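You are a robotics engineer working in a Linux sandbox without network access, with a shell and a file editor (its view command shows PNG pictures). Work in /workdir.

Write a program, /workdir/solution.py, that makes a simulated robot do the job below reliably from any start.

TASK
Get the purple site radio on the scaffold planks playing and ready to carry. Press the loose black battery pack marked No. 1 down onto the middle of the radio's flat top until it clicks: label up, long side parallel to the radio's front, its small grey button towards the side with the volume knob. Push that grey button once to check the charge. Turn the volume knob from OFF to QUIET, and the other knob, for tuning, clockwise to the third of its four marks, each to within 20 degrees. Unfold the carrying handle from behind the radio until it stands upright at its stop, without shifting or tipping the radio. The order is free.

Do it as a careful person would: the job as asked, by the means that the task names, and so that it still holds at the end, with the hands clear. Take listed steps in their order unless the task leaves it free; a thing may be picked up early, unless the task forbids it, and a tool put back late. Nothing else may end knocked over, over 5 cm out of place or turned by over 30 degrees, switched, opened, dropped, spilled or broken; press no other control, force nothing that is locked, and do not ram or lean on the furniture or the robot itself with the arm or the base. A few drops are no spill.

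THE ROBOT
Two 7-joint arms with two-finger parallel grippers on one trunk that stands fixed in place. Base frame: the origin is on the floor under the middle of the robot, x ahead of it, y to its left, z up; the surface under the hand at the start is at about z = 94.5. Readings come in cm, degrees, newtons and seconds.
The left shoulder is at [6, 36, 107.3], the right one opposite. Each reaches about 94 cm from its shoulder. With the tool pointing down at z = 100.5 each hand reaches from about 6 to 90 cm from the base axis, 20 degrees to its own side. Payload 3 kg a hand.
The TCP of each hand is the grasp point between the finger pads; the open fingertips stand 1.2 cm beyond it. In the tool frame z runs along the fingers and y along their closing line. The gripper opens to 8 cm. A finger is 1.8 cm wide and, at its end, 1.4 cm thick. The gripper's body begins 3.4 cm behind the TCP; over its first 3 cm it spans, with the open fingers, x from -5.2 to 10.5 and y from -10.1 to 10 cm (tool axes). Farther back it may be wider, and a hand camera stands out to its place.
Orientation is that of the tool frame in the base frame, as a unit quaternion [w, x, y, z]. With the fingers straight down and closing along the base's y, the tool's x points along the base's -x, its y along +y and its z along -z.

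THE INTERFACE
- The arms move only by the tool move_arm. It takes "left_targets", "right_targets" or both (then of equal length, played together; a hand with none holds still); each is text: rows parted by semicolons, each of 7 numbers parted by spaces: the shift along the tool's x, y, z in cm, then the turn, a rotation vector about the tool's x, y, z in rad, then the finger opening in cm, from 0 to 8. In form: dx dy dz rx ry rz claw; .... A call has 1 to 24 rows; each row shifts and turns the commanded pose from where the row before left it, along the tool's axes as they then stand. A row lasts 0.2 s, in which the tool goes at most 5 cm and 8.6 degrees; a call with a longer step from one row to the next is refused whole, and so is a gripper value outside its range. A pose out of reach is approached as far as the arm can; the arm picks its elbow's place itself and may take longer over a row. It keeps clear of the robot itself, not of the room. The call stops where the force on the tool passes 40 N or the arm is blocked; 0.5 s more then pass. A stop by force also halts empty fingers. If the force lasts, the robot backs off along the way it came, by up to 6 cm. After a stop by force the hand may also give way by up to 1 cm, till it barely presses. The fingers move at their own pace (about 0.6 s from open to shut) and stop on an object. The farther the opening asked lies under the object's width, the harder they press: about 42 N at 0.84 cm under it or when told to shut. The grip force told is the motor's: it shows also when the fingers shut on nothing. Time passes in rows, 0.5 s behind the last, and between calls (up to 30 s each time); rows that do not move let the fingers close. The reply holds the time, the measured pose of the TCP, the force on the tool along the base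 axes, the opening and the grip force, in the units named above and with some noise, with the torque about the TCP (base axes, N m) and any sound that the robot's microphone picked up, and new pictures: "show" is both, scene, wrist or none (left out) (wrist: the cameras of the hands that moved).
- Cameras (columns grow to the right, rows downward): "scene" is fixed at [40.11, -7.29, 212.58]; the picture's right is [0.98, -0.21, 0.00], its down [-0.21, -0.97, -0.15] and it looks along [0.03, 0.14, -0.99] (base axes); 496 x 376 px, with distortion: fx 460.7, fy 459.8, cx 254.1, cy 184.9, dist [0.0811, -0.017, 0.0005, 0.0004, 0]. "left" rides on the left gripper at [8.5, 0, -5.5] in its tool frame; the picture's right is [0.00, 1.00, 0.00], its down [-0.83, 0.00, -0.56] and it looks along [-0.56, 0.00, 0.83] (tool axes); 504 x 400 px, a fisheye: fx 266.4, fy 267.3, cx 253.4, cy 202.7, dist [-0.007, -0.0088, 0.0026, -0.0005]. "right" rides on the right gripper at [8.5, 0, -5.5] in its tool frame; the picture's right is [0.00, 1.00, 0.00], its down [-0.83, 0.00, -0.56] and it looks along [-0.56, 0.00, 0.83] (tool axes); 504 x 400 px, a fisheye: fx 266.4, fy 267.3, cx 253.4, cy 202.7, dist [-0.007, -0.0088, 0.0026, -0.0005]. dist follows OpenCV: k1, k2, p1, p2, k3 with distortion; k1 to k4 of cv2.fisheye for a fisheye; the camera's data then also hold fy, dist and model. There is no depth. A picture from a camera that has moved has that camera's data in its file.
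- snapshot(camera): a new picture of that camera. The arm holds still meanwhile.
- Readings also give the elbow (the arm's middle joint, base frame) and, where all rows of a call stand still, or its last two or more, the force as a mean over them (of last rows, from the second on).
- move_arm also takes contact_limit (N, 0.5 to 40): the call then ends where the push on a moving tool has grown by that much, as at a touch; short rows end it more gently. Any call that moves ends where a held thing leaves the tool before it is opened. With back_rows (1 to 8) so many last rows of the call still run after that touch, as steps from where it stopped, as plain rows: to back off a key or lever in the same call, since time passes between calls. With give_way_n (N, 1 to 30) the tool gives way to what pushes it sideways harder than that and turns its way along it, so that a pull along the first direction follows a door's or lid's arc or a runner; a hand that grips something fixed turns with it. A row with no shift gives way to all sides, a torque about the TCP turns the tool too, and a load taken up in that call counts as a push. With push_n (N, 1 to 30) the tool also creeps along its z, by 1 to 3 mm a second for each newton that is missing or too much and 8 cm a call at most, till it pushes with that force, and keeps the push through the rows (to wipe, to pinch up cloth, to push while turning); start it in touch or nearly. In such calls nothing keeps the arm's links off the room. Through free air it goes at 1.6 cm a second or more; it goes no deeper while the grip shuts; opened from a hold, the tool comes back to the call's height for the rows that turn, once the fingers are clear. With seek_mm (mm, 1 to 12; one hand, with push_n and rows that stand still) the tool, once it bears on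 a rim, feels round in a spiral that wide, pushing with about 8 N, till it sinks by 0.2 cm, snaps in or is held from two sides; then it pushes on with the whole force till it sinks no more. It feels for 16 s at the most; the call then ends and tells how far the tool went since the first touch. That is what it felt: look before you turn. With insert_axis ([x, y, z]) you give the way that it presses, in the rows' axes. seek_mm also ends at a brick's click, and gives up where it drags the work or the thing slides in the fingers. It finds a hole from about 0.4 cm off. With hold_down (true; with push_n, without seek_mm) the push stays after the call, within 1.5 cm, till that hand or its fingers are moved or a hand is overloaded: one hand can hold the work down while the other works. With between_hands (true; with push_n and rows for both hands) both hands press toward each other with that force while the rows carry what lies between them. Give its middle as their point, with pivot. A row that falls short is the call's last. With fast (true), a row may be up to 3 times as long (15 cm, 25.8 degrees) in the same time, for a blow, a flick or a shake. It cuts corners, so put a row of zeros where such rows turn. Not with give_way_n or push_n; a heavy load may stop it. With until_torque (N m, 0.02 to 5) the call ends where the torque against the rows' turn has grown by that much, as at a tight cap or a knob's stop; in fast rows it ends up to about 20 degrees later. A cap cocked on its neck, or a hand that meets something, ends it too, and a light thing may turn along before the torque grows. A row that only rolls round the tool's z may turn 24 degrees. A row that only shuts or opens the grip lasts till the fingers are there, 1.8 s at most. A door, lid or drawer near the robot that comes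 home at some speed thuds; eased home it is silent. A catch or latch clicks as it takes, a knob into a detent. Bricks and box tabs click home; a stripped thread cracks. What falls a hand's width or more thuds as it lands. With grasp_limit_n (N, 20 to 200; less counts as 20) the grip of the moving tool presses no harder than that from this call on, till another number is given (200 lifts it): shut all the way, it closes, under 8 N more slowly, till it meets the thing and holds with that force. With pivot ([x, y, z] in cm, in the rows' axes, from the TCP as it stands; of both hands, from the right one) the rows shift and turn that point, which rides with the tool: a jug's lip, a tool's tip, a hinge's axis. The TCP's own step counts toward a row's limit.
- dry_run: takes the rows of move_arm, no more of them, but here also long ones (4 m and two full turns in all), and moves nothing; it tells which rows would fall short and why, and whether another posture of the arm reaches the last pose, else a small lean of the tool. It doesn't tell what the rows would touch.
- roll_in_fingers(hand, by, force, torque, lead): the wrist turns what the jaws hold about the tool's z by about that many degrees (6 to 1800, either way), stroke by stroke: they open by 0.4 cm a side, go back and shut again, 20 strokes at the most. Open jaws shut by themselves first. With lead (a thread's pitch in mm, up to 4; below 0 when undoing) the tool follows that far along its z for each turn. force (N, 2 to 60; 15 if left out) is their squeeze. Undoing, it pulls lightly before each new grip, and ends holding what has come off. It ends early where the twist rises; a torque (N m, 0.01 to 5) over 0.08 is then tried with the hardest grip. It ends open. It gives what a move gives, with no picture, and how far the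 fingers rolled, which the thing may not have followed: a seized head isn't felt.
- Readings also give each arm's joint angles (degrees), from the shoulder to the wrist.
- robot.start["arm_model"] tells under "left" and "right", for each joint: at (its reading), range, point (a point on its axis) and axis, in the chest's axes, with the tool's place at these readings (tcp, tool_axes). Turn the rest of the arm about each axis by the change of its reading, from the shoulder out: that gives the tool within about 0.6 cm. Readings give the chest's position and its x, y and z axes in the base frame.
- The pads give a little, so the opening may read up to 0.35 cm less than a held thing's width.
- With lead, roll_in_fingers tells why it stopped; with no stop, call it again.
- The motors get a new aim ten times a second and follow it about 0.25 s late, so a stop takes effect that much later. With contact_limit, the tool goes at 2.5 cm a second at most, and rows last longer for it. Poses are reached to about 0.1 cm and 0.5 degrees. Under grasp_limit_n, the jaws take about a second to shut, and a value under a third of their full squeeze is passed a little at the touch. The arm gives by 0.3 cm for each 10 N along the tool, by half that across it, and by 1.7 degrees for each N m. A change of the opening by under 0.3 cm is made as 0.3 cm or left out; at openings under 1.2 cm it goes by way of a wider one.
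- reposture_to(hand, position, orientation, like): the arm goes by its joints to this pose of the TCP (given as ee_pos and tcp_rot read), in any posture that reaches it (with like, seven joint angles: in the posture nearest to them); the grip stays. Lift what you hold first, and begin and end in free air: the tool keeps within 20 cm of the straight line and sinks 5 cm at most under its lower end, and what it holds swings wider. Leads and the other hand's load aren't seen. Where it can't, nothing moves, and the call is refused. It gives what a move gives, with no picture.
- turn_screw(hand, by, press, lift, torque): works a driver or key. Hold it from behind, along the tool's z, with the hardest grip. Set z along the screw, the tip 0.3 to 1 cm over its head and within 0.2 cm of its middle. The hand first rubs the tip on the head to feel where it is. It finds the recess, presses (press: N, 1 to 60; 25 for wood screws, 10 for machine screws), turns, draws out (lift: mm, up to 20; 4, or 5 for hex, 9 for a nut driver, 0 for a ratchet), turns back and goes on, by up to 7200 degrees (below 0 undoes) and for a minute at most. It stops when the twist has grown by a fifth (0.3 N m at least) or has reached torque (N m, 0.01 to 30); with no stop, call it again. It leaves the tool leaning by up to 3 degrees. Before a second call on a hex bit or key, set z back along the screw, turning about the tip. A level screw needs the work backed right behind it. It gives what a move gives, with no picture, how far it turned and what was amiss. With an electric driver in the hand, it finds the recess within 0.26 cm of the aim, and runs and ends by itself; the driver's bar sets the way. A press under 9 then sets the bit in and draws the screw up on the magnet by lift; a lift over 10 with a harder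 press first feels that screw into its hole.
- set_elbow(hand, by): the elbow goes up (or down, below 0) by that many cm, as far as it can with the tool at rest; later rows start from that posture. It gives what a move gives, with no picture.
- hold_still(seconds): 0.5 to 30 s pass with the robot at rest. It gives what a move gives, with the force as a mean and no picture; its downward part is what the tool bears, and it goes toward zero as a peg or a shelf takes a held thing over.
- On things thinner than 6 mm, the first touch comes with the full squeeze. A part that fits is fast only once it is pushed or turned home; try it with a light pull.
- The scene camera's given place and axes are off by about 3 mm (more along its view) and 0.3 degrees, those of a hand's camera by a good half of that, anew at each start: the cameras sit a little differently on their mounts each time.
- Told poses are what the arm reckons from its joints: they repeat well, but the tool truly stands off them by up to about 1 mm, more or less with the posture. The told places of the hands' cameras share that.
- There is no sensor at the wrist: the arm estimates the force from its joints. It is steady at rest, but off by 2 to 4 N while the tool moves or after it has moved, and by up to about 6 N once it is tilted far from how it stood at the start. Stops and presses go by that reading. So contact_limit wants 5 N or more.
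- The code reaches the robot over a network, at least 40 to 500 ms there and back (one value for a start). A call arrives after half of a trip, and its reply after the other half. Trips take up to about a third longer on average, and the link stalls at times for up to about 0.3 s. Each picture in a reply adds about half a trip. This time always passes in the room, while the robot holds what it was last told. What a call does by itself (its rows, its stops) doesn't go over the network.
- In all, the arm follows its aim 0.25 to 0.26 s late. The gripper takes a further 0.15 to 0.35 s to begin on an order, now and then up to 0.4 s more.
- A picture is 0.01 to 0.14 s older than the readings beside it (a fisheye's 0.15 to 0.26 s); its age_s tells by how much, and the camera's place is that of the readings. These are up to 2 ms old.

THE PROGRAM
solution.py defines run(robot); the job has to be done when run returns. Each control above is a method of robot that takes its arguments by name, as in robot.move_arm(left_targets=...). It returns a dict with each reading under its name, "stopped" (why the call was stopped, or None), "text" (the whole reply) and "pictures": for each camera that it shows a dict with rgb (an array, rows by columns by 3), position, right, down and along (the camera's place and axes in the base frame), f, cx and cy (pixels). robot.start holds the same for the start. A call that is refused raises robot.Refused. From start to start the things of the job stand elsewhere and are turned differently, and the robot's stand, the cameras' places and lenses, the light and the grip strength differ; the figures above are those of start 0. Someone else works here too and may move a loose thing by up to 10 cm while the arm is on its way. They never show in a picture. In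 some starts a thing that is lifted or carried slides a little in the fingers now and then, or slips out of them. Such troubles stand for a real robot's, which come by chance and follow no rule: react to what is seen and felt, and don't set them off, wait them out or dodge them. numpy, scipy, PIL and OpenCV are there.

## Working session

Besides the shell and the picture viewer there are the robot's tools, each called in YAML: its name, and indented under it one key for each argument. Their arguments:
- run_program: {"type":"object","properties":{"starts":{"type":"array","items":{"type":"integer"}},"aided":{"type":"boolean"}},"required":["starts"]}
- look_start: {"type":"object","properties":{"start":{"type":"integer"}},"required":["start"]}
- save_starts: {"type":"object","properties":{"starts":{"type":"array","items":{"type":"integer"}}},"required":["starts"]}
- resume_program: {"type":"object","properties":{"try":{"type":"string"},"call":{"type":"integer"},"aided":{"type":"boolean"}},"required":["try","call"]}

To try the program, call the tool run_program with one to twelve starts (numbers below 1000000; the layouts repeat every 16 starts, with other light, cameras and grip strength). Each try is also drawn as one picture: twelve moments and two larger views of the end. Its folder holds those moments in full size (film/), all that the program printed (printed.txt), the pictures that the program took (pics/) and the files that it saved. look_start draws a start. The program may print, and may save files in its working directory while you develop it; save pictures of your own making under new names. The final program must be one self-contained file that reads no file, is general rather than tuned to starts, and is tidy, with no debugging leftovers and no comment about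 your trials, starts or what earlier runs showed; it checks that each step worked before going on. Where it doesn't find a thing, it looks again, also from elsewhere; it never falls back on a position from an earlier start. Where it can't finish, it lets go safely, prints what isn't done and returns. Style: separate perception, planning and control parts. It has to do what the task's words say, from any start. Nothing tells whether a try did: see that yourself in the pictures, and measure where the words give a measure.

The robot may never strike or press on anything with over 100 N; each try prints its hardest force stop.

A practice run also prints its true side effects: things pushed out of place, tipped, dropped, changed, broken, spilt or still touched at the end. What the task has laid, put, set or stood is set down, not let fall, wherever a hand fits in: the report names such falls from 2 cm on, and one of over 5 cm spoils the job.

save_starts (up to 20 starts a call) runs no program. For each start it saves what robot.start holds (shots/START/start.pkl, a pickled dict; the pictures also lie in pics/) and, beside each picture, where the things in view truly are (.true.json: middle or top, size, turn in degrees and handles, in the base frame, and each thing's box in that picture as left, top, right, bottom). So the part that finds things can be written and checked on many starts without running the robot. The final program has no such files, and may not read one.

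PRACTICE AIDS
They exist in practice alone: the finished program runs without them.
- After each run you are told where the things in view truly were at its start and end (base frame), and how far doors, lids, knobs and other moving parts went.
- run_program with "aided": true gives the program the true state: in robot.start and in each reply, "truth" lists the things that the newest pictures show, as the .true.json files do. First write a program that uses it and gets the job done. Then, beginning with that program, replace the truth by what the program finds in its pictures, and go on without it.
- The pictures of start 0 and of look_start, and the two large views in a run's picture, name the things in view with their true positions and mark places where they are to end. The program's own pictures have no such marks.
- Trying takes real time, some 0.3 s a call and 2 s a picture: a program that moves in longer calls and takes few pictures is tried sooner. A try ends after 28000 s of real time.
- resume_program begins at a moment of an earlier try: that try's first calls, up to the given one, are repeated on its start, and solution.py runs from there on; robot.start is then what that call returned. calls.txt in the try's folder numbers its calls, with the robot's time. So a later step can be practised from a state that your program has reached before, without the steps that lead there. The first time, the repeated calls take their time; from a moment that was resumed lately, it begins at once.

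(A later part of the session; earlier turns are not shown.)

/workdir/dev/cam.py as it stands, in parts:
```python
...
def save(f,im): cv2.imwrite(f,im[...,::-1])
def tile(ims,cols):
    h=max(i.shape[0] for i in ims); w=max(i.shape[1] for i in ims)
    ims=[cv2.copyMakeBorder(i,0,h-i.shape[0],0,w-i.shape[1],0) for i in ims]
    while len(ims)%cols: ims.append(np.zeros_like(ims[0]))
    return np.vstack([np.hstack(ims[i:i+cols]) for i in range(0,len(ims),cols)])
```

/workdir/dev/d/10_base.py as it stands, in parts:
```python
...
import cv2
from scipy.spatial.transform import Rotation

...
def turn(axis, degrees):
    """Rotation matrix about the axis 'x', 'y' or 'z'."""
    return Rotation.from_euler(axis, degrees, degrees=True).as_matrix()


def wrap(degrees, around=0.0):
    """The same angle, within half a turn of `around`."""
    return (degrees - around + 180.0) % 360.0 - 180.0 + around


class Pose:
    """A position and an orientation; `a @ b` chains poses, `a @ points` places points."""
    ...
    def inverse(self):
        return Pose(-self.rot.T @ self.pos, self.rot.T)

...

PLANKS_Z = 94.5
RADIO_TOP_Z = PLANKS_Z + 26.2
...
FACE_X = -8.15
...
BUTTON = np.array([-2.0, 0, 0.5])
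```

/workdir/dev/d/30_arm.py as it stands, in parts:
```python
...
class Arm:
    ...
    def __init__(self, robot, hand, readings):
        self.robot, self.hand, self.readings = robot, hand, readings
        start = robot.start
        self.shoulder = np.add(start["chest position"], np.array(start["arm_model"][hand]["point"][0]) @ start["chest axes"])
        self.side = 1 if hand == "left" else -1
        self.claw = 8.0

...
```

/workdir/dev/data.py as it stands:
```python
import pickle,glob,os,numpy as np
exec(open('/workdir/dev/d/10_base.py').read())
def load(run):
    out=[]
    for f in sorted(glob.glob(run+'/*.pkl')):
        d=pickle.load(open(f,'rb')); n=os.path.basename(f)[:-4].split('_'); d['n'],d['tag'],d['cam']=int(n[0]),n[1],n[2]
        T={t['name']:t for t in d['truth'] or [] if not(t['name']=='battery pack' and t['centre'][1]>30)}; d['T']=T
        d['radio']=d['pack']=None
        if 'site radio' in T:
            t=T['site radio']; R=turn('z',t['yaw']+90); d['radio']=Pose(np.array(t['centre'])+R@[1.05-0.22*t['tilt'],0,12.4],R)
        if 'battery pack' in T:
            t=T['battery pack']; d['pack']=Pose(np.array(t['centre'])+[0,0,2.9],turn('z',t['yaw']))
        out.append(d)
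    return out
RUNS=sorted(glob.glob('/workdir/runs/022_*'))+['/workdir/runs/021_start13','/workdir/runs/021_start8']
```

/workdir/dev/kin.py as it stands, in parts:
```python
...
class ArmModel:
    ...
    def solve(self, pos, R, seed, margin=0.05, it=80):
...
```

View /tmp/a.png

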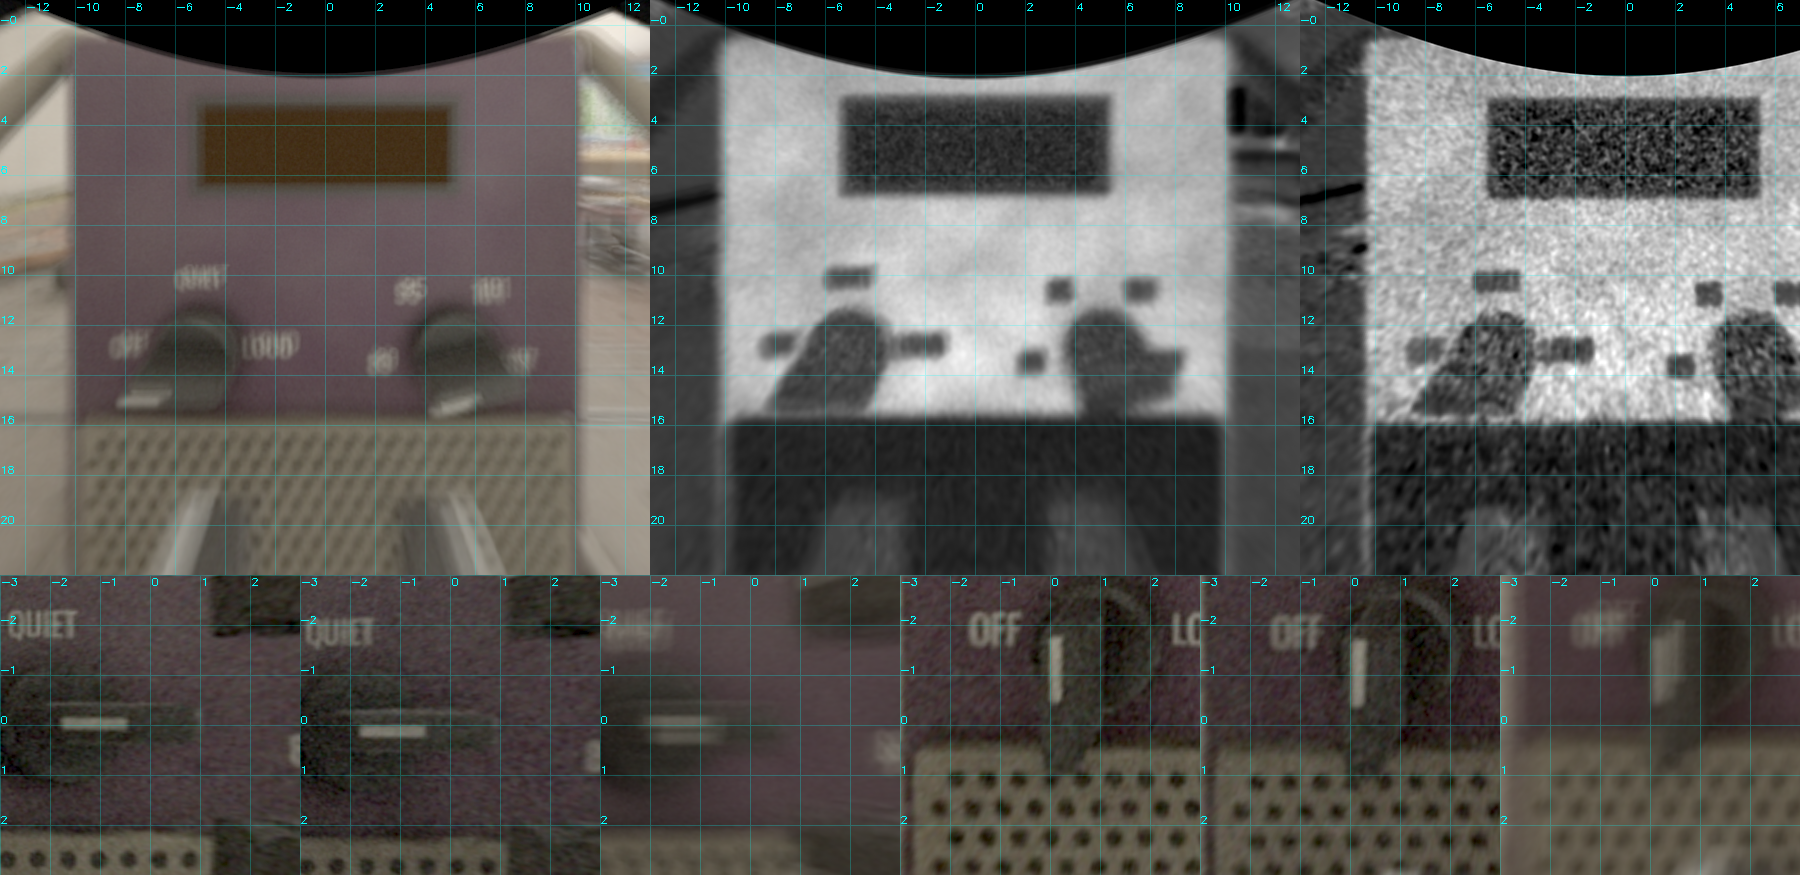

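```bash
cd /workdir/dev/d; cat >> 10_base.py <<'EOF'
RADIO_HALF = np.array([8.3, 10.5, 0.0])
RADIO_ROUNDING = 0.7
LABEL = (-0.6, 4.4, 1.1)
BEZEL = (5.45, -6.85, -2.85)
GRILLE_Z = -15.7
POINTER_X = FACE_X - 2.55
EOF
cat > 20_see.py <<'EOF'


def pose_from(values):
    """The pose of a position and three small or level turns (degrees)."""
    return Pose(values[:3], Rotation.from_euler("xyz", values[3:], degrees=True).as_matrix())


def unit(vectors):
    return vectors / np.linalg.norm(vectors, axis=-1, keepdims=True)


class Picture:
    """One picture with its lens, its camera's pose and the channels in which things stand out."""

    def __init__(self, camera, data):
        self.camera, self.data = camera, data
        self.told = Pose(data["position"], np.transpose([data["right"], data["down"], data["along"]]))
        self.pose = self.told
        self.rgb = cv2.GaussianBlur(np.float32(data["rgb"]), (0, 0), 0.7)
        self.logs = np.log(self.rgb + 12)
        self.light = self.logs.min(axis=2)
        self.purple = self.logs @ np.float32([0.4, -1.0, 0.6])

    def pixels(self, points, pose=None):
        """Where points of the base frame lie in the picture."""
        x, y, z = np.moveaxis((pose or self.pose).inverse() @ points, -1, 0)
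        data, k = self.data, self.data["dist"]
        if data.get("model") == "fisheye":
            radius = np.hypot(x, y) + 1e-9
            angle = np.minimum(np.arctan2(radius, z), 1.5)
            gain = angle * np.polyval([*k[3::-1], 1], angle ** 2) / radius
            u, v = x * gain, y * gain
        else:
            x, y = x / np.maximum(z, 1), y / np.maximum(z, 1)
            r2 = np.minimum(x * x + y * y, 2)
            gain = np.polyval([k[4], k[1], k[0], 1], r2)
            u = x * gain + 2 * k[2] * x * y + k[3] * (r2 + 2 * x * x)
            v = y * gain + 2 * k[3] * x * y + k[2] * (r2 + 2 * y * y)
        return np.stack([u * data["f"] + data["cx"], v * data["fy"] + data["cy"]], axis=-1)

    def shows(self, pixels, margin=4):
        """Which pixels lie in the picture, and for a hand's camera in its round field and off the hand's body."""
        u, v = np.moveaxis(pixels, -1, 0)
        rows, columns = self.light.shape
        inside = (u > margin) & (v > margin) & (u < columns - 1 - margin) & (v < rows - 1 - margin)
        if self.camera != "scene":
            inside &= (np.hypot(u - self.data["cx"], v - self.data["cy"]) < 1.02 * self.data["f"]) & (v < 0.85 * rows)
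        return inside

    @staticmethod
    def read(channel, pixels):
        flat = np.float32(pixels).reshape(-1, pixels.shape[-2], 2)
        values = cv2.remap(channel, flat, None, cv2.INTER_LINEAR, borderMode=cv2.BORDER_REPLICATE)
        return values.reshape(pixels.shape[:-1] + channel.shape[2:])

    def at(self, channel, points):
        return self.read(channel, self.pixels(points))


def grid(half_x, half_y, step):
    """Points (rows along y, columns along x) of a level patch round the origin."""
    x, y = np.meshgrid(*(step * np.arange(-round(half / step), round(half / step) + 1) for half in (half_x, half_y)))
    return np.stack([x, y, 0 * x], axis=-1)


def match_pattern(picture, channel, pattern, step, middle, span, yaws, contrast):
    """The best match (score, pose) of a level pattern within `span` of `middle`, at that point's height."""
    rows, columns = pattern.shape
    half = span + step * max(rows, columns) / 2
    pixels = picture.pixels(grid(half, half, step) + middle)
    plan = picture.read(channel, pixels)
    shown = np.float32(picture.shows(pixels, 0))
    centre = (len(plan) - 1) / 2
    pattern = np.float32((pattern - pattern.mean()) / pattern.std() / pattern.size)
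    flat = np.full_like(pattern, 1 / pattern.size)
    best = (-1.0, None)
    for yaw in yaws:
        spin = cv2.getRotationMatrix2D((centre, centre), yaw, 1)
        turned, covered = (cv2.warpAffine(layer, spin, plan.shape) for layer in (plan - plan.mean(), shown))
        agreement, mean, square, share = (cv2.matchTemplate(layer, mask, cv2.TM_CCORR) for layer, mask in
                                          ((turned, pattern), (turned, flat), (turned ** 2, flat), (covered, flat)))
        scores = agreement / np.sqrt(np.maximum(square - mean ** 2, 0) + contrast ** 2) * (share > 0.7)
        _, score, _, (column, row) = cv2.minMaxLoc(scores)
        if score > best[0]:
            offset = step * np.array([column + (columns - 1) / 2 - centre, row + (rows - 1) / 2 - centre, 0])
            best = (score, Pose(middle + turn("z", yaw) @ offset, turn("z", yaw)))
    return best


def spot_radio(picture, middle, span):
    """Rough pose of the radio by the purple rectangle of its top."""
    step = 0.4
    inside = (np.abs(grid(*RADIO_HALF[:2] + 2, step))[..., :2] < RADIO_HALF[:2]).all(axis=-1)
    channel = np.minimum(picture.purple, np.percentile(picture.purple, 97))
    score, pose = match_pattern(picture, channel, inside * 1.0, step, np.array([*middle[:2], RADIO_TOP_Z]), span,
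                                range(-45, 46, 3), contrast=0.03)
    return score, pose


def pack_pattern(step):
    """The pack's top: black, with the round button and the lettered label."""
    fine = 0.025
    x, y, _ = np.moveaxis(grid(5.0, 3.0, fine), -1, 0)
    label = (x > LABEL[0]) & (x < LABEL[1]) & (np.abs(y) < LABEL[2])
    drawing = np.uint8(255 * (label | (np.hypot(x - BUTTON[0], y) < 0.72)))
    cv2.putText(drawing, "No. 1", (188, 144), cv2.FONT_HERSHEY_SIMPLEX, 2.15, 60, 8)
    size = grid(5.0, 3.0, step).shape[1::-1]
    return cv2.resize(np.float32(drawing[::-1]), size, interpolation=cv2.INTER_AREA)


def spot_pack(picture, middle, span):
    """Rough pose of the pack lying label up with its top as high as `middle`."""
    score, pose = match_pattern(picture, picture.light, pack_pattern(0.25), 0.25, middle, span, range(-180, 180, 10), 0.15)
    if pose is not None:
        score, pose = match_pattern(picture, picture.light, pack_pattern(0.1), 0.1, pose.pos, 1.0,
                                    pose.yaw + np.arange(-8, 9, 2), 0.15)
    return score, pose


def edge(start, end, inward, spacing):
    """Rows of point, direction and the way to the side that is brighter in the channel, along a straight edge."""
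    start, end = np.array(start, float), np.array(end, float)
    points = np.linspace(start, end, int(np.linalg.norm(end - start) / spacing) + 2)
    return np.array([(point, unit(end - start), inward) for point in points])


def rectangle(middle, half_a, half_b, bright_inside, spacing):
    sides = [(a, b) for p, q in ((half_a, half_b), (half_b, half_a)) for a, b in ((p, q), (-p, q))]
    return [edge(middle + a - 0.85 * b, middle + a + 0.85 * b, unit(-a if bright_inside else a), spacing) for a, b in sides]


def label_edges(eye):
    near, far, half = LABEL
    return rectangle(X * (near + far) / 2, X * (far - near) / 2, Y * half, True, 0.25)


def radio_edges(eye):
    """The outline of the radio's rounded purple case as seen from `eye`, and the borders of the purple on its front."""
    core = RADIO_HALF - RADIO_ROUNDING
    lines = [(side, UP, side * core + UP * core, along * (core - 0.8))
             for axis, along in ((X, Y), (Y, X)) for side in (axis, -axis)]
    lines += [(a, b, (a + b) * core - 8 * UP, 6.5 * UP) for a in (X, -X) for b in (Y, -Y)]
    edges = []
    for face, other, middle, half in lines:
        p, q = (eye - middle) @ face, (eye - middle) @ other
        if p * q < 0:
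            outward = unit(abs(q) * face + abs(p) * other)
            middle = middle + RADIO_ROUNDING * outward
            edges.append(edge(middle - half, middle + half, -outward, 0.7))
    if unit(eye - [FACE_X, 0, -8]) @ X < -0.5:
        half, low, high = BEZEL
        edges += rectangle(np.array([FACE_X, 0, (low + high) / 2]), Y * half, UP * (high - low) / 2, False, 0.5)
        edges.append(edge([FACE_X, -3, GRILLE_Z], [FACE_X, 3, GRILLE_Z], UP, 0.5))
    return edges


def find_steps(channel, pixels, normals, reach):
    """Offset (pixels along the normals) and height of the strongest rise of the channel near each pixel."""
    offsets = np.arange(-reach - 3, reach + 3.25, 0.5)
    tangents = normals[:, ::-1] * [1, -1]
    lines = pixels[:, None] + offsets[:, None] * normals[:, None]
    profiles = np.mean([Picture.read(channel, lines + side * tangents[:, None]) for side in (-3, -1.5, 0, 1.5, 3)], axis=0)
    rises = gaussian_filter1d(profiles, 2.0, axis=1, order=1)[:, 5:-5] * 8
    peak = rises[:, 1:-1].argmax(axis=1) + 1
    before, top, after = (rises[np.arange(len(peak)), peak + i] for i in (-1, 0, 1))
    fraction = np.clip((after - before) / np.maximum(4 * top - 2 * before - 2 * after, 1e-9), -1, 1)
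    return offsets[5 + peak] + 0.5 * fraction, top * (top >= np.maximum(before, after))


class Tracker:
    """Kalman filter over the poses of the radio and the pack and over the errors of the cameras' mounts."""

    SLOTS = {name: np.arange(6) + 6 * i for i, name in enumerate(("scene", "left", "right", "radio", "pack"))}
    MODELS = {"radio": (radio_edges, "purple", 0.035), "pack": (label_edges, "light", 0.15)}
    ARM_DOUBT = np.array([0.04, 0.04, 0.04, 0.08, 0.08, 0.08])

    def __init__(self):
        self.state = np.zeros(30)
        self.cov = np.diag([0.3, 0.3, 0.6, 0.3, 0.3, 0.3] + [0.2] * 12 + [1.0] * 12) ** 2

    def pose(self, name):
        return pose_from(self.state[self.SLOTS[name]])

    def place(self, name, pose):
        """Start anew on a thing that stands level at about this pose."""
        slots = self.SLOTS[name]
        self.state[slots] = [*pose.pos, 0, 0, pose.yaw]
        self.cov[slots, :] = self.cov[:, slots] = 0
        self.cov[slots, slots] = np.square([1.5, 1.5, 0.1, 0.15, 0.15, 6.0])

    def loosen(self, name, doubt):
        slots = self.SLOTS[name]
        self.cov[slots, slots] += np.square(doubt)

    def correct(self, picture):
        picture.pose = picture.told @ self.pose(picture.camera)

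    def fit(self, picture, name, reach=0.5, enough=0.5):
        """Refine a thing's pose by its edges in the picture; False, with nothing changed, if too few of them show."""
        edges_from, channel, least_rise = self.MODELS[name]
        slots = np.r_[self.SLOTS[picture.camera], self.SLOTS[name]]
        state = self.state.copy()

        def pixels(points, values):
            return picture.pixels(pose_from(values[6:]) @ points, picture.told @ pose_from(values[:6]))

        for search in (reach, reach / 2, 0.15):
            values = state[slots]
            eye = pose_from(values[6:]).inverse() @ (picture.told @ values[:3])
            points, along, inward = np.concatenate(edges_from(eye)).transpose(1, 0, 2)
            shown = picture.shows(pixels(points, values))
            if shown.sum() < 20:
                return False
            points, along, inward = points[shown], along[shown], inward[shown]
            here = pixels(points, values)
            normals = unit(pixels(points + 0.01 * along, values) - here)[:, ::-1] * [1, -1]
            scales = np.sum((pixels(points + 0.01 * inward, values) - here) * normals, axis=1) / 0.01
            normals *= np.sign(scales)[:, None]
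            offsets, rises = find_steps(getattr(picture, channel), here, normals,
                                        max(2, round(search * np.median(np.abs(scales)))))
            slopes = np.zeros((len(points), len(state)))
            for slot, nudge in zip(slots, np.eye(12) * 0.01):
                slopes[:, slot] = np.sum((pixels(points, values + nudge) - here) * normals, axis=1) / 0.01
            surprise = offsets + slopes @ (state - self.state)
            shared = slopes[:, slots[:6]] * self.ARM_DOUBT
            misses = offsets / 4
            for _ in range(5):
                noise = np.where(rises > least_rise, 1 + misses ** 2, 1e3) ** 2
                gain = np.linalg.solve(slopes @ self.cov @ slopes.T + shared @ shared.T + np.diag(noise),
                                       np.c_[surprise, slopes @ self.cov])
                misses = noise * gain[:, 0] * (rises > least_rise)
            state = self.state + self.cov @ slopes.T @ gain[:, 0]
        self.quality = np.mean((rises > least_rise) & (np.abs(misses) < 1.2))
        self.dbg = (here, normals, offsets, rises, misses, points)
        if self.quality < enough:
            return False
        self.state, self.cov = state, self.cov - self.cov @ slopes.T @ gain[:, 1:]
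        self.correct(picture)
        return True
EOF
sed -i 's/^from scipy.spatial.transform import Rotation/from scipy.ndimage import gaussian_filter1d\nfrom scipy.spatial.transform import Rotation/' 10_base.py
cat >> 10_base.py <<'EOF'
X, Y, UP = np.eye(3)
EOF
sed -i '/^UP = np.array/d' 30_arm.py
cd ..; cat > t13.py <<'EOF'
from data import *; import cam,time
exec(open('d/20_see.py').read())
np.set_printoptions(precision=2,suppress=True,linewidth=200)
cam.save('/tmp/p.png',np.repeat(np.uint8(pack_pattern(0.025))[::-1,:,None],3,2))
def err(p,t): return 'None' if p is None else (np.r_[p.pos-t.pos,wrap(p.yaw-t.yaw)] if t else '?')
for r in RUNS:
    D=load(r); d=D[0]; pic=Picture('scene',d['pic']); t=time.time()
    s,p=spot_radio(pic,[55,5],40); t1=time.time()
    tp=d['pack'] or [x['pack'] for x in D if x['pack']][0]
    s2,p2=spot_pack(pic,np.array([55,0,100.3]),45)
    # distractor score
    q=Picture('scene',d['pic']); u,v=pic.pixels(tp.pos); cv2.circle(q.light,(int(u),int(v)),22,float(np.median(q.light)),-1)
    s3,p3=spot_pack(q,np.array([55,0,100.3]),45)
    print(r[-8:],'radio %.2f'%s,err(p,d['radio']),'pack %.2f'%s2,err(p2,tp),'other %.2f'%s3,p3.pos,'%.1f %.1f'%(t1-t,(time.time()-t1)/2))
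EOF
python t13.py
```

```text
start100 radio 0.83 [ 0.15 -0.8   0.    0.  ] pack 0.81 [ 0.   0.1 -0.   0. ] other 0.52 [ 83.69  -4.61 100.3 ] 0.2 0.4
start102 radio 0.84 [ 0.48 -0.    0.    1.  ] pack 0.65 [ 0.35 -0.25 -0.    2.  ] other 0.53 [ 83.41   5.6  100.3 ] 0.2 0.4
start103 radio 0.86 [ 0.95 -0.4   0.    0.  ] pack 0.82 [ 0.75  0.   -0.    0.  ] other 0.55 [ 25.25   5.15 100.3 ] 0.2 0.4
start105 radio 0.83 [0.05 0.4  0.   0.  ] pack 0.80 [ 0.15  1.15 -0.    2.  ] other 0.56 [ 46.39  42.36 100.3 ] 0.3 0.5
start106 radio 0.71 [-0.05  0.34  0.    2.  ] pack 0.75 [ 0.    0.15 -0.    2.  ] other 0.48 [ 21.42  48.85 100.3 ] 0.2 0.3
start107 radio 0.81 [ 0.15 -0.7   0.    0.  ] pack 0.81 [-0.15  0.15 -0.    0.  ] other 0.58 [ 78.85   0.65 100.3 ] 0.2 0.3
start108 radio 0.86 [0.15 0.   0.   0.  ] pack 0.77 [-0.1 -0.1 -0.   2. ] other 0.56 [ 23.6  -9.1 100.3] 0.2 0.3
start110 radio 0.69 [-0.25 -0.8   0.    0.  ] pack 0.71 [ 0.  -1.1 -0.   2. ] other 0.56 [ 29.15  48.57 100.3 ] 0.2 0.3
_start96 radio 0.81 [ 0.45 -0.4   0.    0.  ] pack 0.83 [ 0.35  0.75 -0.    0.  ] other 0.58 [ 84.35   5.56 100.3 ] 0.2 0.4
_start97 radio 0.82 [ 1.05 -0.6   0.    0.  ] pack 0.81 [ 0.75  0.1  -0.    0.  ] other 0.56 [ 24.36 -20.2  100.3 ] 0.2 0.4
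_start98 radio 0.83 [ 0.25 -0.2   0.    0.  ] pack 0.81 [ 0.1  0.4 -0.   0. ] other 0.57 [ 24.  -14.5 100.3] 0.2 0.3
_start99 radio 0.71 [ 0.64 -0.23  0.    0.  ] pack 0.79 [ 0.65  0.35 -0.    0.  ] other 0.57 [ 79.45  10.59 100.3 ] 0.3 0.3
_start13 radio 0.67 [ 0.64 -0.45  0.    3.  ] pack 0.75 [ 0.5  -0.15 -0.    0.  ] other 0.58 [ 79.25  35.1  100.3 ] 0.2 0.3
1_start8 radio 0.71 [ 0.3 -0.   0.   1. ] pack 0.73 [ 0.36 -0.2  -0.    2.  ] other 0.64 [ 67.38  45.74 100.3 ] 0.2 0.3
```

View /tmp/p.png

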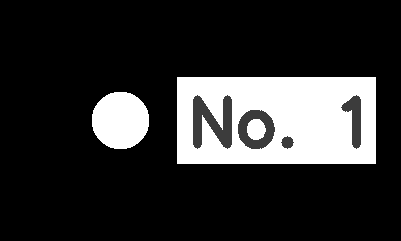

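```bash
cd /workdir/dev; cat > t14.py <<'EOF'
from data import *; import cam,time
exec(open('d/20_see.py').read())
np.set_printoptions(precision=2,suppress=True,linewidth=200)
def mk(hx,hy,ring,txt,but,blur):
  def pack_pattern(step):
    x, y, _ = np.moveaxis(grid(hx,hy, 0.025), -1, 0)
    label = (x > LABEL[0]) & (x < LABEL[1]) & (np.abs(y) < LABEL[2])
    d = np.uint8(255*label+but*(np.hypot(x - BUTTON[0], y) < 0.72)+ring*((abs(x)>5.6)|(abs(y)>3.6)))
    o=(int(hx*40),int(hy*40))
    cv2.putText(d, "No.", (o[0]-12, o[1]+24), cv2.FONT_HERSHEY_SIMPLEX, 2.25, txt, 8)
    cv2.putText(d, "1", (o[0]+118, o[1]+24), cv2.FONT_HERSHEY_SIMPLEX, 2.25, txt, 8)
    d=cv2.GaussianBlur(np.float32(d[::-1]),(0,0),blur*step*40)
    return cv2.resize(d, grid(hx,hy, step).shape[1::-1], interpolation=cv2.INTER_AREA)
  return pack_pattern
S=[]
for r in RUNS:
    D=load(r); d=D[0]; tp=d['pack'] or [x['pack'] for x in D if x['pack']][0]
    pic=Picture('scene',d['pic']); q=Picture('scene',d['pic']); u,v=pic.pixels(tp.pos); cv2.circle(q.light,(int(u),int(v)),22,float(np.median(q.light)),-1)
    S.append((pic,q,tp))
for cfg in ((5,3,0,60,255,1),(6.5,4.5,100,60,220,1),(7.5,5.5,100,60,220,1),(7.5,5.5,70,60,220,1),(7.5,5.5,130,60,220,1)):
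    pack_pattern=mk(*cfg)
    a=np.array([(spot_pack(p,t.pos,5)[0],spot_pack(q,np.array([55,0,100.3]),45)[0]) for p,q,t in S]).T
    print(cfg,'\n',a[0],'\n',a[1],'margin',(a[0]-a[1]).min())
EOF
python t14.py
```

```text
(5, 3, 0, 60, 255, 1) 
 [0.85 0.68 0.86 0.83 0.79 0.85 0.81 0.75 0.86 0.85 0.85 0.83 0.79 0.77] 
 [0.54 0.56 0.57 0.59 0.51 0.61 0.58 0.59 0.61 0.59 0.6  0.6  0.61 0.68] margin 0.08466744422912598
(6.5, 4.5, 100, 60, 220, 1) 
 [0.7  0.43 0.68 0.66 0.58 0.69 0.54 0.42 0.73 0.68 0.69 0.63 0.53 0.49] 
 [0.39 0.4  0.42 0.42 0.41 0.47 0.4  0.41 0.46 0.47 0.42 0.4  0.47 0.47] margin 0.012920141220092773
(7.5, 5.5, 100, 60, 220, 1) 
 [0.67 0.32 0.65 0.63 0.53 0.66 0.51 0.44 0.69 0.66 0.67 0.6  0.48 0.49] 
 [0.41 0.39 0.42 0.41 0.39 0.49 0.4  0.38 0.43 0.47 0.46 0.39 0.45 0.37] margin -0.07001766562461853
(7.5, 5.5, 70, 60, 220, 1) 
 [0.7  0.39 0.68 0.66 0.55 0.69 0.55 0.44 0.71 0.68 0.69 0.61 0.53 0.49] 
 [0.38 0.37 0.41 0.39 0.4  0.44 0.35 0.4  0.44 0.43 0.41 0.39 0.46 0.44] margin 0.01236829161643982
(7.5, 5.5, 130, 60, 220, 1) 
 [0.63 0.37 0.6  0.58 0.51 0.62 0.46 0.44 0.65 0.62 0.64 0.56 0.44 0.48] 
 [0.47 0.46 0.45 0.48 0.48 0.53 0.45 0.44 0.45 0.5  0.51 0.46 0.51 0.44] margin -0.08925947546958923
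```

```bash
cd /workdir/dev; python - <<'EOF'
s=open('d/20_see.py').read()
a=s.index('def pack_pattern'); b=s.index('def spot_pack')
s=s[:a]+'''def pack_pattern(step):
    """The pack's top: black, with the round button and the lettered label."""
    fine = 0.025
    x, y, _ = np.moveaxis(grid(5.0, 3.0, fine), -1, 0)
    label = (x > LABEL[0]) & (x < LABEL[1]) & (np.abs(y) < LABEL[2])
    drawing = np.uint8(255 * (label | (np.hypot(x - BUTTON[0], y) < 0.72)))
    for text, column in (("No.", 188), ("1", 318)):
        cv2.putText(drawing, text, (column, 144), cv2.FONT_HERSHEY_SIMPLEX, 2.25, 60, 8)
    drawing = cv2.GaussianBlur(np.float32(drawing[::-1]), (0, 0), step / fine)
    return cv2.resize(drawing, grid(5.0, 3.0, step).shape[1::-1], interpolation=cv2.INTER_AREA)


'''+s[b:]
open('d/20_see.py','w').write(s)
EOF
cat > t15.py <<'EOF'
from data import *; import cam,time,sys
exec(open('d/20_see.py').read())
np.set_printoptions(precision=2,suppress=True,linewidth=220)
def err(p,t): return np.r_[t.inverse()@p.pos,wrap(p.yaw-t.yaw)]
def run(r,verbose=True):
    D=load(r); K=Tracker(); out=[]; first=True
    for d in D:
        pic=Picture(d['cam'],d['pic']); K.correct(pic); tag=d['tag']; line=''
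        if tag in('start','top','ontop','ontoplow','seated') and not(tag=='ontop' and d['cam']=='scene'):
            s=0
            if tag in('start','top'):
                s,p=spot_radio(pic,[55,5] if first else K.pose('radio').pos,40 if first else 12)
                if first: K.place('radio',p)
            if tag=='seated' or tag=='ontop': K.loosen('radio',[.05,.05,.02,.1,.1,.1])
            ok=K.fit(pic,'radio',1.2 if tag in('start','top') else 0.5)
            e=err(K.pose('radio'),d['radio']); out.append((tag,'radio',e,K.quality,s)); line+=f' radio {s:.2f} {ok} q{K.quality:.2f} {e}'
        if tag=='front' and not any(o[0]=='front' for o in out):
            K.loosen('radio',[.05,.05,.02,.1,.1,.1]); ok=K.fit(pic,'radio',0.8)
            e=err(K.pose('radio'),d['radio']); out.append((tag,'radio',e,K.quality,0)); line+=f' radio {ok} q{K.quality:.2f} {e}'
        if tag in('start','packhigh','drag','dragged','packlow','ontop','ontoplow','seated') and not(tag=='ontop' and d['cam']=='scene'):
            z=100.3 if tag in('start','packhigh','drag','dragged','packlow') else 126.5
            mid=np.array([55,0,z]) if first else np.r_[K.pose('pack').pos[:2],z]
            if tag=='ontop': mid=np.r_[K.pose('radio').pos[:2],z]
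            s,p=spot_pack(pic,mid,45 if first else 12)
            if tag in('start','dragged','ontop','seated') or np.linalg.norm(p.pos-K.pose('pack').pos)>0.6: K.place('pack',p)
            ok=K.fit(pic,'pack',0.4)
            if d['pack']:
                e=err(K.pose('pack'),d['pack']); out.append((tag,'pack',e,K.quality,s)); line+=f' pack {s:.2f} {ok} q{K.quality:.2f} {e}'
        first=False
        if line and verbose: print(d['n'],tag,d['cam'],line)
    if verbose: print('mounts',K.state[:18])
    return out
if __name__=='__main__':
    run(RUNS[1])
    A=[o for r in RUNS for o in run(r,False)]
    for key in sorted({o[:2] for o in A},key=lambda k:k[::-1]):
        E=np.array([o[2] for o in A if o[:2]==key]); Q=np.array([o[3:] for o in A if o[:2]==key])
        print(key,len(E),'mean',E.mean(0),'sd',E.std(0),'max',abs(E).max(0),'q/s min',Q.min(0),'mean',Q.mean(0))
EOF
python t15.py
```

```text
0 start scene  radio 0.84 True q0.81 [ 0.28 -0.34 -0.    0.73]
1 top left  radio 0.81 True q0.79 [ 0.14  0.   -0.02  0.39]
2 top left  radio 0.82 True q0.71 [ 0.34  0.06 -0.01  0.4 ]
3 packhigh right  pack 0.86 True q1.00 [ 0.17  0.13  0.06 -0.4 ]
4 packhigh right  pack 0.83 True q1.00 [ 0.08  0.1   0.09 -0.25]
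5 drag right  pack 0.80 True q1.00 [ 0.08  0.08  0.05 -0.01]
6 dragged right  pack 0.82 True q1.00 [0.1  0.15 0.02 0.58]
7 packlow right  pack 0.72 True q0.73 [  8.43 -12.99   0.01 -97.22]
11 ontop left  radio 0.00 True q0.76 [ 0.34  0.02 -0.01  0.41] pack 0.56 False q0.20 [12.61 13.7   0.   22.  ]
12 ontoplow left  radio 0.00 True q0.57 [ 0.33  0.01 -0.02  0.44] pack 0.63 False q0.38 [ 7.09  9.75  0.   38.  ]
16 seated left  radio 0.00 True q0.60 [ 0.37  0.02 -0.02  0.42] pack 0.75 True q1.00 [ 0.12  0.08 -0.01  0.35]
18 front right  radio True q0.91 [ 0.31  0.01 -0.07  0.35]
mounts [-0.06  0.12 -0.09 -0.11  0.16  0.17 -0.01  0.13  0.13 -0.2   0.01 -0.03  0.09 -0.13  0.31  0.13  0.04 -0.05]
('drag', 'pack') 12 mean [ 0.05 -0.01  0.03  0.11] sd [0.05 0.04 0.03 0.2 ] max [0.11 0.08 0.08 0.41] q/s min [1.   0.78] mean [1.   0.82]
('dragged', 'pack') 12 mean [ 0.04  0.03 -0.    0.18] sd [0.06 0.06 0.03 0.3 ] max [0.13 0.15 0.04 0.63] q/s min [1.   0.81] mean [1.   0.84]
('ontop', 'pack') 11 mean [  3.78   3.32   0.02 -12.9 ] sd [ 5.1   5.09  0.02 36.04] max [12.61 13.7   0.04 88.  ] q/s min [0.2  0.56] mean [0.77 0.64]
('ontoplow', 'pack') 11 mean [ 7.22  9.71  0.   35.46] sd [0.39 0.31 0.   4.31] max [ 7.81 10.4   0.01 46.09] q/s min [0.2  0.59] mean [0.32 0.63]
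('packhigh', 'pack') 28 mean [ 0.09 -0.01  0.07  0.2 ] sd [0.09 0.13 0.02 0.4 ] max [0.26 0.28 0.1  1.27] q/s min [0.45 0.81] mean [0.98 0.85]
('packlow', 'pack') 14 mean [  8.34 -12.96  -0.02 -96.42] sd [0.28 0.24 0.02 0.58] max [ 8.84 13.38  0.05 97.22] q/s min [0.7  0.63] mean [0.72 0.68]
('seated', 'pack') 11 mean [ 0.12 -0.66  0.04 -1.77] sd [0.3  2.33 0.03 5.77] max [ 1.    8.02  0.09 20.  ] q/s min [0.34 0.47] mean [0.94 0.75]
('front', 'radio') 10 mean [ 0.31 -0.01 -0.03 -0.  ] sd [0.07 0.06 0.04 0.24] max [0.4  0.1  0.07 0.55] q/s min [0.91 0.  ] mean [0.96 0.  ]
('ontop', 'radio') 11 mean [ 0.35 -0.    0.05  0.19] sd [0.09 0.1  0.04 0.21] max [0.43 0.17 0.09 0.53] q/s min [0.63 0.  ] mean [0.76 0.  ]
('ontoplow', 'radio') 11 mean [ 0.34 -0.01  0.03  0.21] sd [0.09 0.1  0.03 0.21] max [0.42 0.17 0.07 0.53] q/s min [0.53 0.  ] mean [0.6 0. ]
('seated', 'radio') 11 mean [0.35 0.01 0.03 0.08] sd [0.09 0.1  0.03 0.28] max [0.43 0.19 0.07 0.62] q/s min [0.56 0.  ] mean [0.66 0.  ]
('start', 'radio') 14 mean [ 0.33 -0.13  0.02  0.18] sd [0.35 0.36 0.01 0.54] max [0.91 0.82 0.05 1.9 ] q/s min [0.81 0.67] mean [0.93 0.78]
('top', 'radio') 28 mean [ 0.26 -0.03  0.05  0.1 ] sd [0.16 0.12 0.04 0.21] max [0.49 0.33 0.1  0.6 ] q/s min [0.62 0.8 ] mean [0.76 0.83]
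```

```bash
cd /workdir/dev; cat > t16.py <<'EOF'
from data import *; import cam,time,sys
from scipy.optimize import least_squares
from scipy.sparse import lil_matrix
exec(open('d/20_see.py').read())
np.set_printoptions(precision=3,suppress=True,linewidth=220)
# measurements: for each look, per model edge found pixels
M=[]
for ri,r in enumerate(RUNS):
    D=load(r); seenfront=False
    for d in D:
        tag=d['tag']; pic=Picture(d['cam'],d['pic'])
        if d['cam']=='scene': continue
        jobs=[]
        if tag in('top','ontop','seated') or (tag=='front' and not seenfront): jobs.append('radio')
        if tag=='front': seenfront=True
        if tag in('packhigh','drag','dragged','packlow','ontop','ontoplow','seated') and d['pack']: jobs.append('pack')
        for j in jobs:
            K=Tracker(); K.place(j,d[j]); 
            if not K.fit(pic,j,0.6): print('fail',r[-6:],tag,j,K.quality); continue
            here,n,off,rise,miss,pts=K.dbg; ok=(rise>K.MODELS[j][2])&(abs(miss)<2.5)
            M.append(dict(run=ri,cam=d['cam'],tag=tag,job=j,pic=pic,truth=d[j],px=(here+n*off[:,None])[ok],n=n[ok],pts=pts[ok]))
names=['cx','HX','HY','r','face','bezy','bezlo','bezhi','grille','l0','l1','lh','lz','topz']
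x0=np.array([0,8.3,10.5,0.7,-8.15,5.45,-6.85,-2.85,-15.7,-0.6,4.4,1.1,0,0])
for m in M:
    p=m['pts']; k=np.zeros(len(p),int)
    if m['job']=='radio':
        front=np.isclose(p[:,0],FACE_X,atol=1e-9); k[:]=0; k[(p[:,2]<-1.2)]=1; k[front]=2
    m['k']=k
def model(m,g,eye):
    p=m['pts'].copy(); cx,HX,HY,r,face,by,bl,bh,gr,l0,l1,lh,lz,tz=g
    if m['job']=='pack':
        a=np.isclose(p[:,0],LABEL[0]); b=np.isclose(p[:,0],LABEL[1]); c=~a&~b
        p[a,0]=l0; p[b,0]=l1; p[c,1]=np.sign(p[c,1])*lh; p[:,2]=lz; return p
    k=m['k']; q=p.copy()
    for i in range(len(p)):
        if k[i]==2:
            q[i,0]=face
            if np.isclose(abs(p[i,1]),BEZEL[0]): q[i,1]=np.sign(p[i,1])*by
            elif np.isclose(p[i,2],BEZEL[1]): q[i,2]=bl
            elif np.isclose(p[i,2],BEZEL[2]): q[i,2]=bh
            else: q[i,2]=gr
        else:
            sx,sy=np.sign(p[i,:2])
            if k[i]==1: f,o=X*sx,Y*sy; c=np.array([cx+sx*(HX-r),sy*(HY-r),p[i,2]])
            elif abs(p[i,0])>7.2: f,o=X*sx,UP; c=np.array([cx+sx*(HX-r),p[i,1],tz-r])
            else: f,o=Y*sy,UP; c=np.array([p[i,0],sy*(HY-r),tz-r])
            v=eye-c; n=abs(v@o)*f+abs(v@f)*o; q[i]=c+r*n/np.linalg.norm(n)
    return q
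G=len(x0)
def res_m(m,g):
    T=m['truth']; eye=T.inverse()@m['pic'].told.pos
    return model(m,g,eye)
# linearise
rows=[];rhs=[];NR=len(RUNS); N=G+12*NR+10*len(M); lab=[]
for mi,m in enumerate(M):
    def f(g,mt,ob):
        P=(m['truth']@pose_from(np.r_[ob[:3],0,0,ob[3]]))@res_m(m,g)
        return np.sum((m['pic'].pixels(P,m['pic'].told@pose_from(mt))-m['px'])*m['n'],1)
    z6,z4=np.zeros(6),np.zeros(4); r0=f(x0,z6,z4); J=np.zeros((len(r0),N))
    for i in range(G): J[:,i]=(f(x0+np.eye(G)[i]*.01,z6,z4)-r0)/.01
    o=G+12*m['run']+6*(m['cam']=='right'); o2=G+12*NR+10*mi
    for i in range(6): J[:,o+i]=J[:,o2+i]=(f(x0,np.eye(6)[i]*.01,z4)-r0)/.01
    for i in range(4): J[:,o2+6+i]=(f(x0,z6,np.eye(4)[i]*.01)-r0)/.01
    rows.append(J); rhs.append(-r0); lab+= [(m['tag'],m['job'],int(k),tuple(np.sign(np.round(p/np.array([14.6,19.4,100]))))) for k,p in zip(m['k'],m['pts'])]
J=np.vstack(rows); b=np.concatenate(rhs)
sig=np.r_[np.ones(G)*1.0,np.ones(12*NR)*0.2,np.tile([.03,.03,.03,.05,.05,.05,.03,.03,.03,.3],len(M))]
w=np.ones(len(b))
for it in range(4):
    H=J.T@(J*w[:,None])+np.diag(sig**-2.0); dx=np.linalg.solve(H,J.T@(w*b)); e=b-J@dx; w=1/(1+(e/0.8)**2)
C=np.linalg.inv(H)
for n,v,s in zip(names,x0+dx[:G],np.sqrt(np.diag(C))): print(n,round(v,3),'+-',round(s,3))
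print('mount sd',dx[G:G+12*NR].reshape(-1,6).std(0),'mean',dx[G:G+12*NR].reshape(-1,6).mean(0))
pl=dx[G+12*NR:].reshape(-1,10); print('look sd',pl.std(0))
for key in sorted(set(lab)):
    i=np.array([l==key for l in lab]); print(key[:3],[int(v) for v in key[3][:2]],i.sum(),'med %.2f'%np.median(e[i]),'mad %.2f'%np.median(abs(e[i])))
EOF
python t16.py
```

```text
cx 0.221 +- 0.01
HX 8.478 +- 0.018
HY 10.879 +- 0.02
r 1.399 +- 0.059
face -8.316 +- 0.54
bezy 5.358 +- 0.236
bezlo -6.7 +- 0.115
bezhi -2.739 +- 0.064
grille -15.454 +- 0.495
l0 -0.527 +- 0.009
l1 4.571 +- 0.012
lh 1.145 +- 0.002
lz -0.091 +- 0.028
topz 0.04 +- 0.028
mount sd [0.124 0.11  0.177 0.119 0.098 0.115] mean [ 0.037 -0.068 -0.12  -0.141  0.018 -0.016]
look sd [0.015 0.015 0.015 0.016 0.016 0.005 0.015 0.013 0.017 0.097]
('drag', 'pack', 0) [0, 0] 672 med -0.06 mad 0.09
('dragged', 'pack', 0) [0, 0] 672 med -0.04 mad 0.11
('front', 'radio', 1) [-1, -1] 195 med -0.05 mad 0.24
('front', 'radio', 1) [-1, 1] 196 med 0.03 mad 0.34
('front', 'radio', 2) [-1, 0] 700 med 0.00 mad 0.27
('ontop', 'pack', 0) [0, 0] 616 med 0.02 mad 0.10
('ontop', 'radio', 0) [0, -1] 188 med 0.13 mad 0.27
('ontop', 'radio', 0) [0, 1] 231 med 0.07 mad 0.21
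('ontop', 'radio', 0) [1, 0] 155 med -1.49 mad 1.49
('ontop', 'radio', 1) [-1, -1] 212 med -0.14 mad 0.25
('ontop', 'radio', 1) [-1, 1] 219 med -0.35 mad 0.46
('ontoplow', 'pack', 0) [0, 0] 614 med 0.12 mad 0.13
('packhigh', 'pack', 0) [0, 0] 1568 med -0.23 mad 0.23
('packlow', 'pack', 0) [0, 0] 726 med 0.23 mad 0.24
('seated', 'pack', 0) [0, 0] 616 med -0.12 mad 0.15
('seated', 'radio', 0) [-1, 0] 297 med 0.17 mad 0.29
('seated', 'radio', 0) [0, -1] 2 med 3.80 mad 3.80
('seated', 'radio', 0) [0, 1] 231 med -0.01 mad 0.20
('seated', 'radio', 0) [1, 0] 288 med 0.16 mad 0.24
('top', 'radio', 0) [-1, 0] 638 med 0.04 mad 0.32
('top', 'radio', 0) [0, -1] 476 med 0.00 mad 0.26
('top', 'radio', 0) [0, 1] 507 med 0.05 mad 0.20
('top', 'radio', 0) [1, 0] 566 med 0.09 mad 0.51
('top', 'radio', 1) [-1, -1] 20 med 0.10 mad 0.18
('top', 'radio', 1) [-1, 1] 20 med -0.20 mad 0.39
```

```bash
cd /workdir/dev; python - <<'EOF'
s=open('d/10_base.py').read()
a=s.index('PLANKS_Z =')
s=s[:a]+'''X, Y, UP = np.eye(3)
PLANKS_Z = 94.5

# The pack, in its own frame: origin in the middle of its top, x from the button towards the label.
PACK_SIZE = np.array([11.2, 7.2, 5.8])
LABEL = (-0.5, 4.53, 1.12)  # near end, far end, half width
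BUTTON = np.array([-2.0, 0.0, 0.5])
LAMPS = np.array([[-4.2, y, 0.0] for y in (-1.75, -0.6, 0.6, 1.75)])

# The radio, in its own frame: origin in the middle of its top, x to its back, y to the volume knob's side.
RADIO_TOP_Z = PLANKS_Z + 26.2
RADIO_HALF = np.array([8.48, 10.88, 0.0])
RADIO_ROUNDING = 1.4
SEAT = Pose([-2.42, 0, PACK_SIZE[2]], turn("z", -90))
FACE_X = -8.5
BEZEL = (5.36, -6.7, -2.74)  # half width, lower and upper edge
GRILLE_Z = -15.45
KNOB_Z = -12.7
POINTER_X = FACE_X - 2.45
HINGE = np.array([6.13, 0, -1.9])
'''
open('d/10_base.py','w').write(s)
s=open('d/20_see.py').read()
s=s.replace('''        self.light = self.logs.min(axis=2)
''','''        self.light = self.logs.min(axis=2)
        self.grey = self.rgb.mean(axis=2) / np.median(self.rgb)
''')
s=s.replace('(label_edges, "light", 0.15)','(label_edges, "grey", 0.15)')
s=s.replace('''    def shows(self, pixels, margin=4):
        """Which pixels lie in the picture, and for a hand's camera in its round field and off the hand's body."""''','''    def shows(self, pixels, margin=4, lowest=0.85):
        """Which pixels lie in the picture; for a hand's camera, in its round field and above the hand itself."""''').replace('(v < 0.85 * rows)','(v < lowest * rows)')
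s=s.replace('''    shown = np.float32(picture.shows(pixels, 0))
''','''    shown = picture.shows(pixels, 0, lowest=0.67)
    if not shown.any():
        return 0.0, None
    plan = (plan - np.median(plan[shown])) * shown
''').replace('(plan - plan.mean(), shown)','(plan, np.float32(shown))').replace('share > 0.7','share > 0.75').replace('best = (-1.0, None)','best = (0.0, None)')
open('d/20_see.py','w').write(s)
s=open('data.py').read().replace('1.05-0.22','1.27-0.22'); open('data.py','w').write(s)
s=open('t15.py').read().replace("45 if first else 12)","45 if first else 12 if tag in('packhigh','ontop','seated') else 5)"); open('t15.py','w').write(s)
EOF
python t15.py | tail -14
```

```text
mounts [ 0.03  0.02 -0.35 -0.02  0.27  0.31 -0.06  0.07 -0.22 -0.19 -0.01 -0.13  0.03 -0.14 -0.04 -0.1   0.08  0.05]
('drag', 'pack') 12 mean [-0.05 -0.    0.    0.01] sd [0.05 0.04 0.03 0.21] max [0.16 0.08 0.05 0.32] q/s min [1.   0.81] mean [1.   0.84]
('dragged', 'pack') 12 mean [-0.05  0.03 -0.01  0.09] sd [0.06 0.06 0.02 0.3 ] max [0.14 0.15 0.04 0.53] q/s min [1.   0.83] mean [1.   0.84]
('ontop', 'pack') 11 mean [-0.06 -0.01 -0.03  0.09] sd [0.06 0.06 0.02 0.21] max [0.15 0.12 0.07 0.42] q/s min [1.   0.67] mean [1.  0.7]
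('ontoplow', 'pack') 11 mean [ -0.97  -0.25   0.   -76.09] sd [ 0.64  2.55  0.   17.48] max [ 2.81  4.99  0.   86.  ] q/s min [0.09 0.4 ] mean [0.17 0.45]
('packhigh', 'pack') 28 mean [-0.07 -0.04  0.02  0.06] sd [0.12 0.1  0.01 0.2 ] max [0.29 0.22 0.05 0.47] q/s min [0.32 0.82] mean [0.96 0.85]
('packlow', 'pack') 14 mean [ 0.11  0.03 -0.03  0.05] sd [0.24 0.08 0.03 0.26] max [0.74 0.25 0.09 0.62] q/s min [0.91 0.55] mean [0.98 0.62]
('seated', 'pack') 11 mean [-0.06  0.02  0.02  0.11] sd [0.06 0.03 0.02 0.24] max [0.14 0.06 0.04 0.63] q/s min [1.   0.73] mean [1.   0.77]
('front', 'radio') 10 mean [-0.01 -0.03 -0.04 -0.12] sd [0.04 0.04 0.04 0.22] max [0.07 0.11 0.07 0.63] q/s min [0.91 0.  ] mean [0.96 0.  ]
('ontop', 'radio') 11 mean [-0.02 -0.01 -0.01  0.03] sd [0.05 0.05 0.03 0.21] max [0.1  0.09 0.06 0.33] q/s min [0.58 0.  ] mean [0.7 0. ]
('ontoplow', 'radio') 11 mean [-0.02 -0.01  0.02  0.  ] sd [0.05 0.05 0.02 0.21] max [0.09 0.09 0.05 0.33] q/s min [0.55 0.  ] mean [0.6 0. ]
('seated', 'radio') 11 mean [ 0.01 -0.03  0.   -0.09] sd [0.04 0.04 0.02 0.28] max [0.1  0.11 0.05 0.76] q/s min [0.79 0.  ] mean [0.82 0.  ]
('start', 'radio') 14 mean [ 0.38  0.01 -0.01  0.3 ] sd [0.31 0.4  0.01 0.62] max [0.78 0.98 0.03 1.7 ] q/s min [0.85 0.7 ] mean [0.95 0.81]
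('top', 'radio') 28 mean [ 0.04 -0.06 -0.01  0.02] sd [0.15 0.09 0.03 0.23] max [0.45 0.31 0.07 0.44] q/s min [0.56 0.72] mean [0.81 0.77]
```

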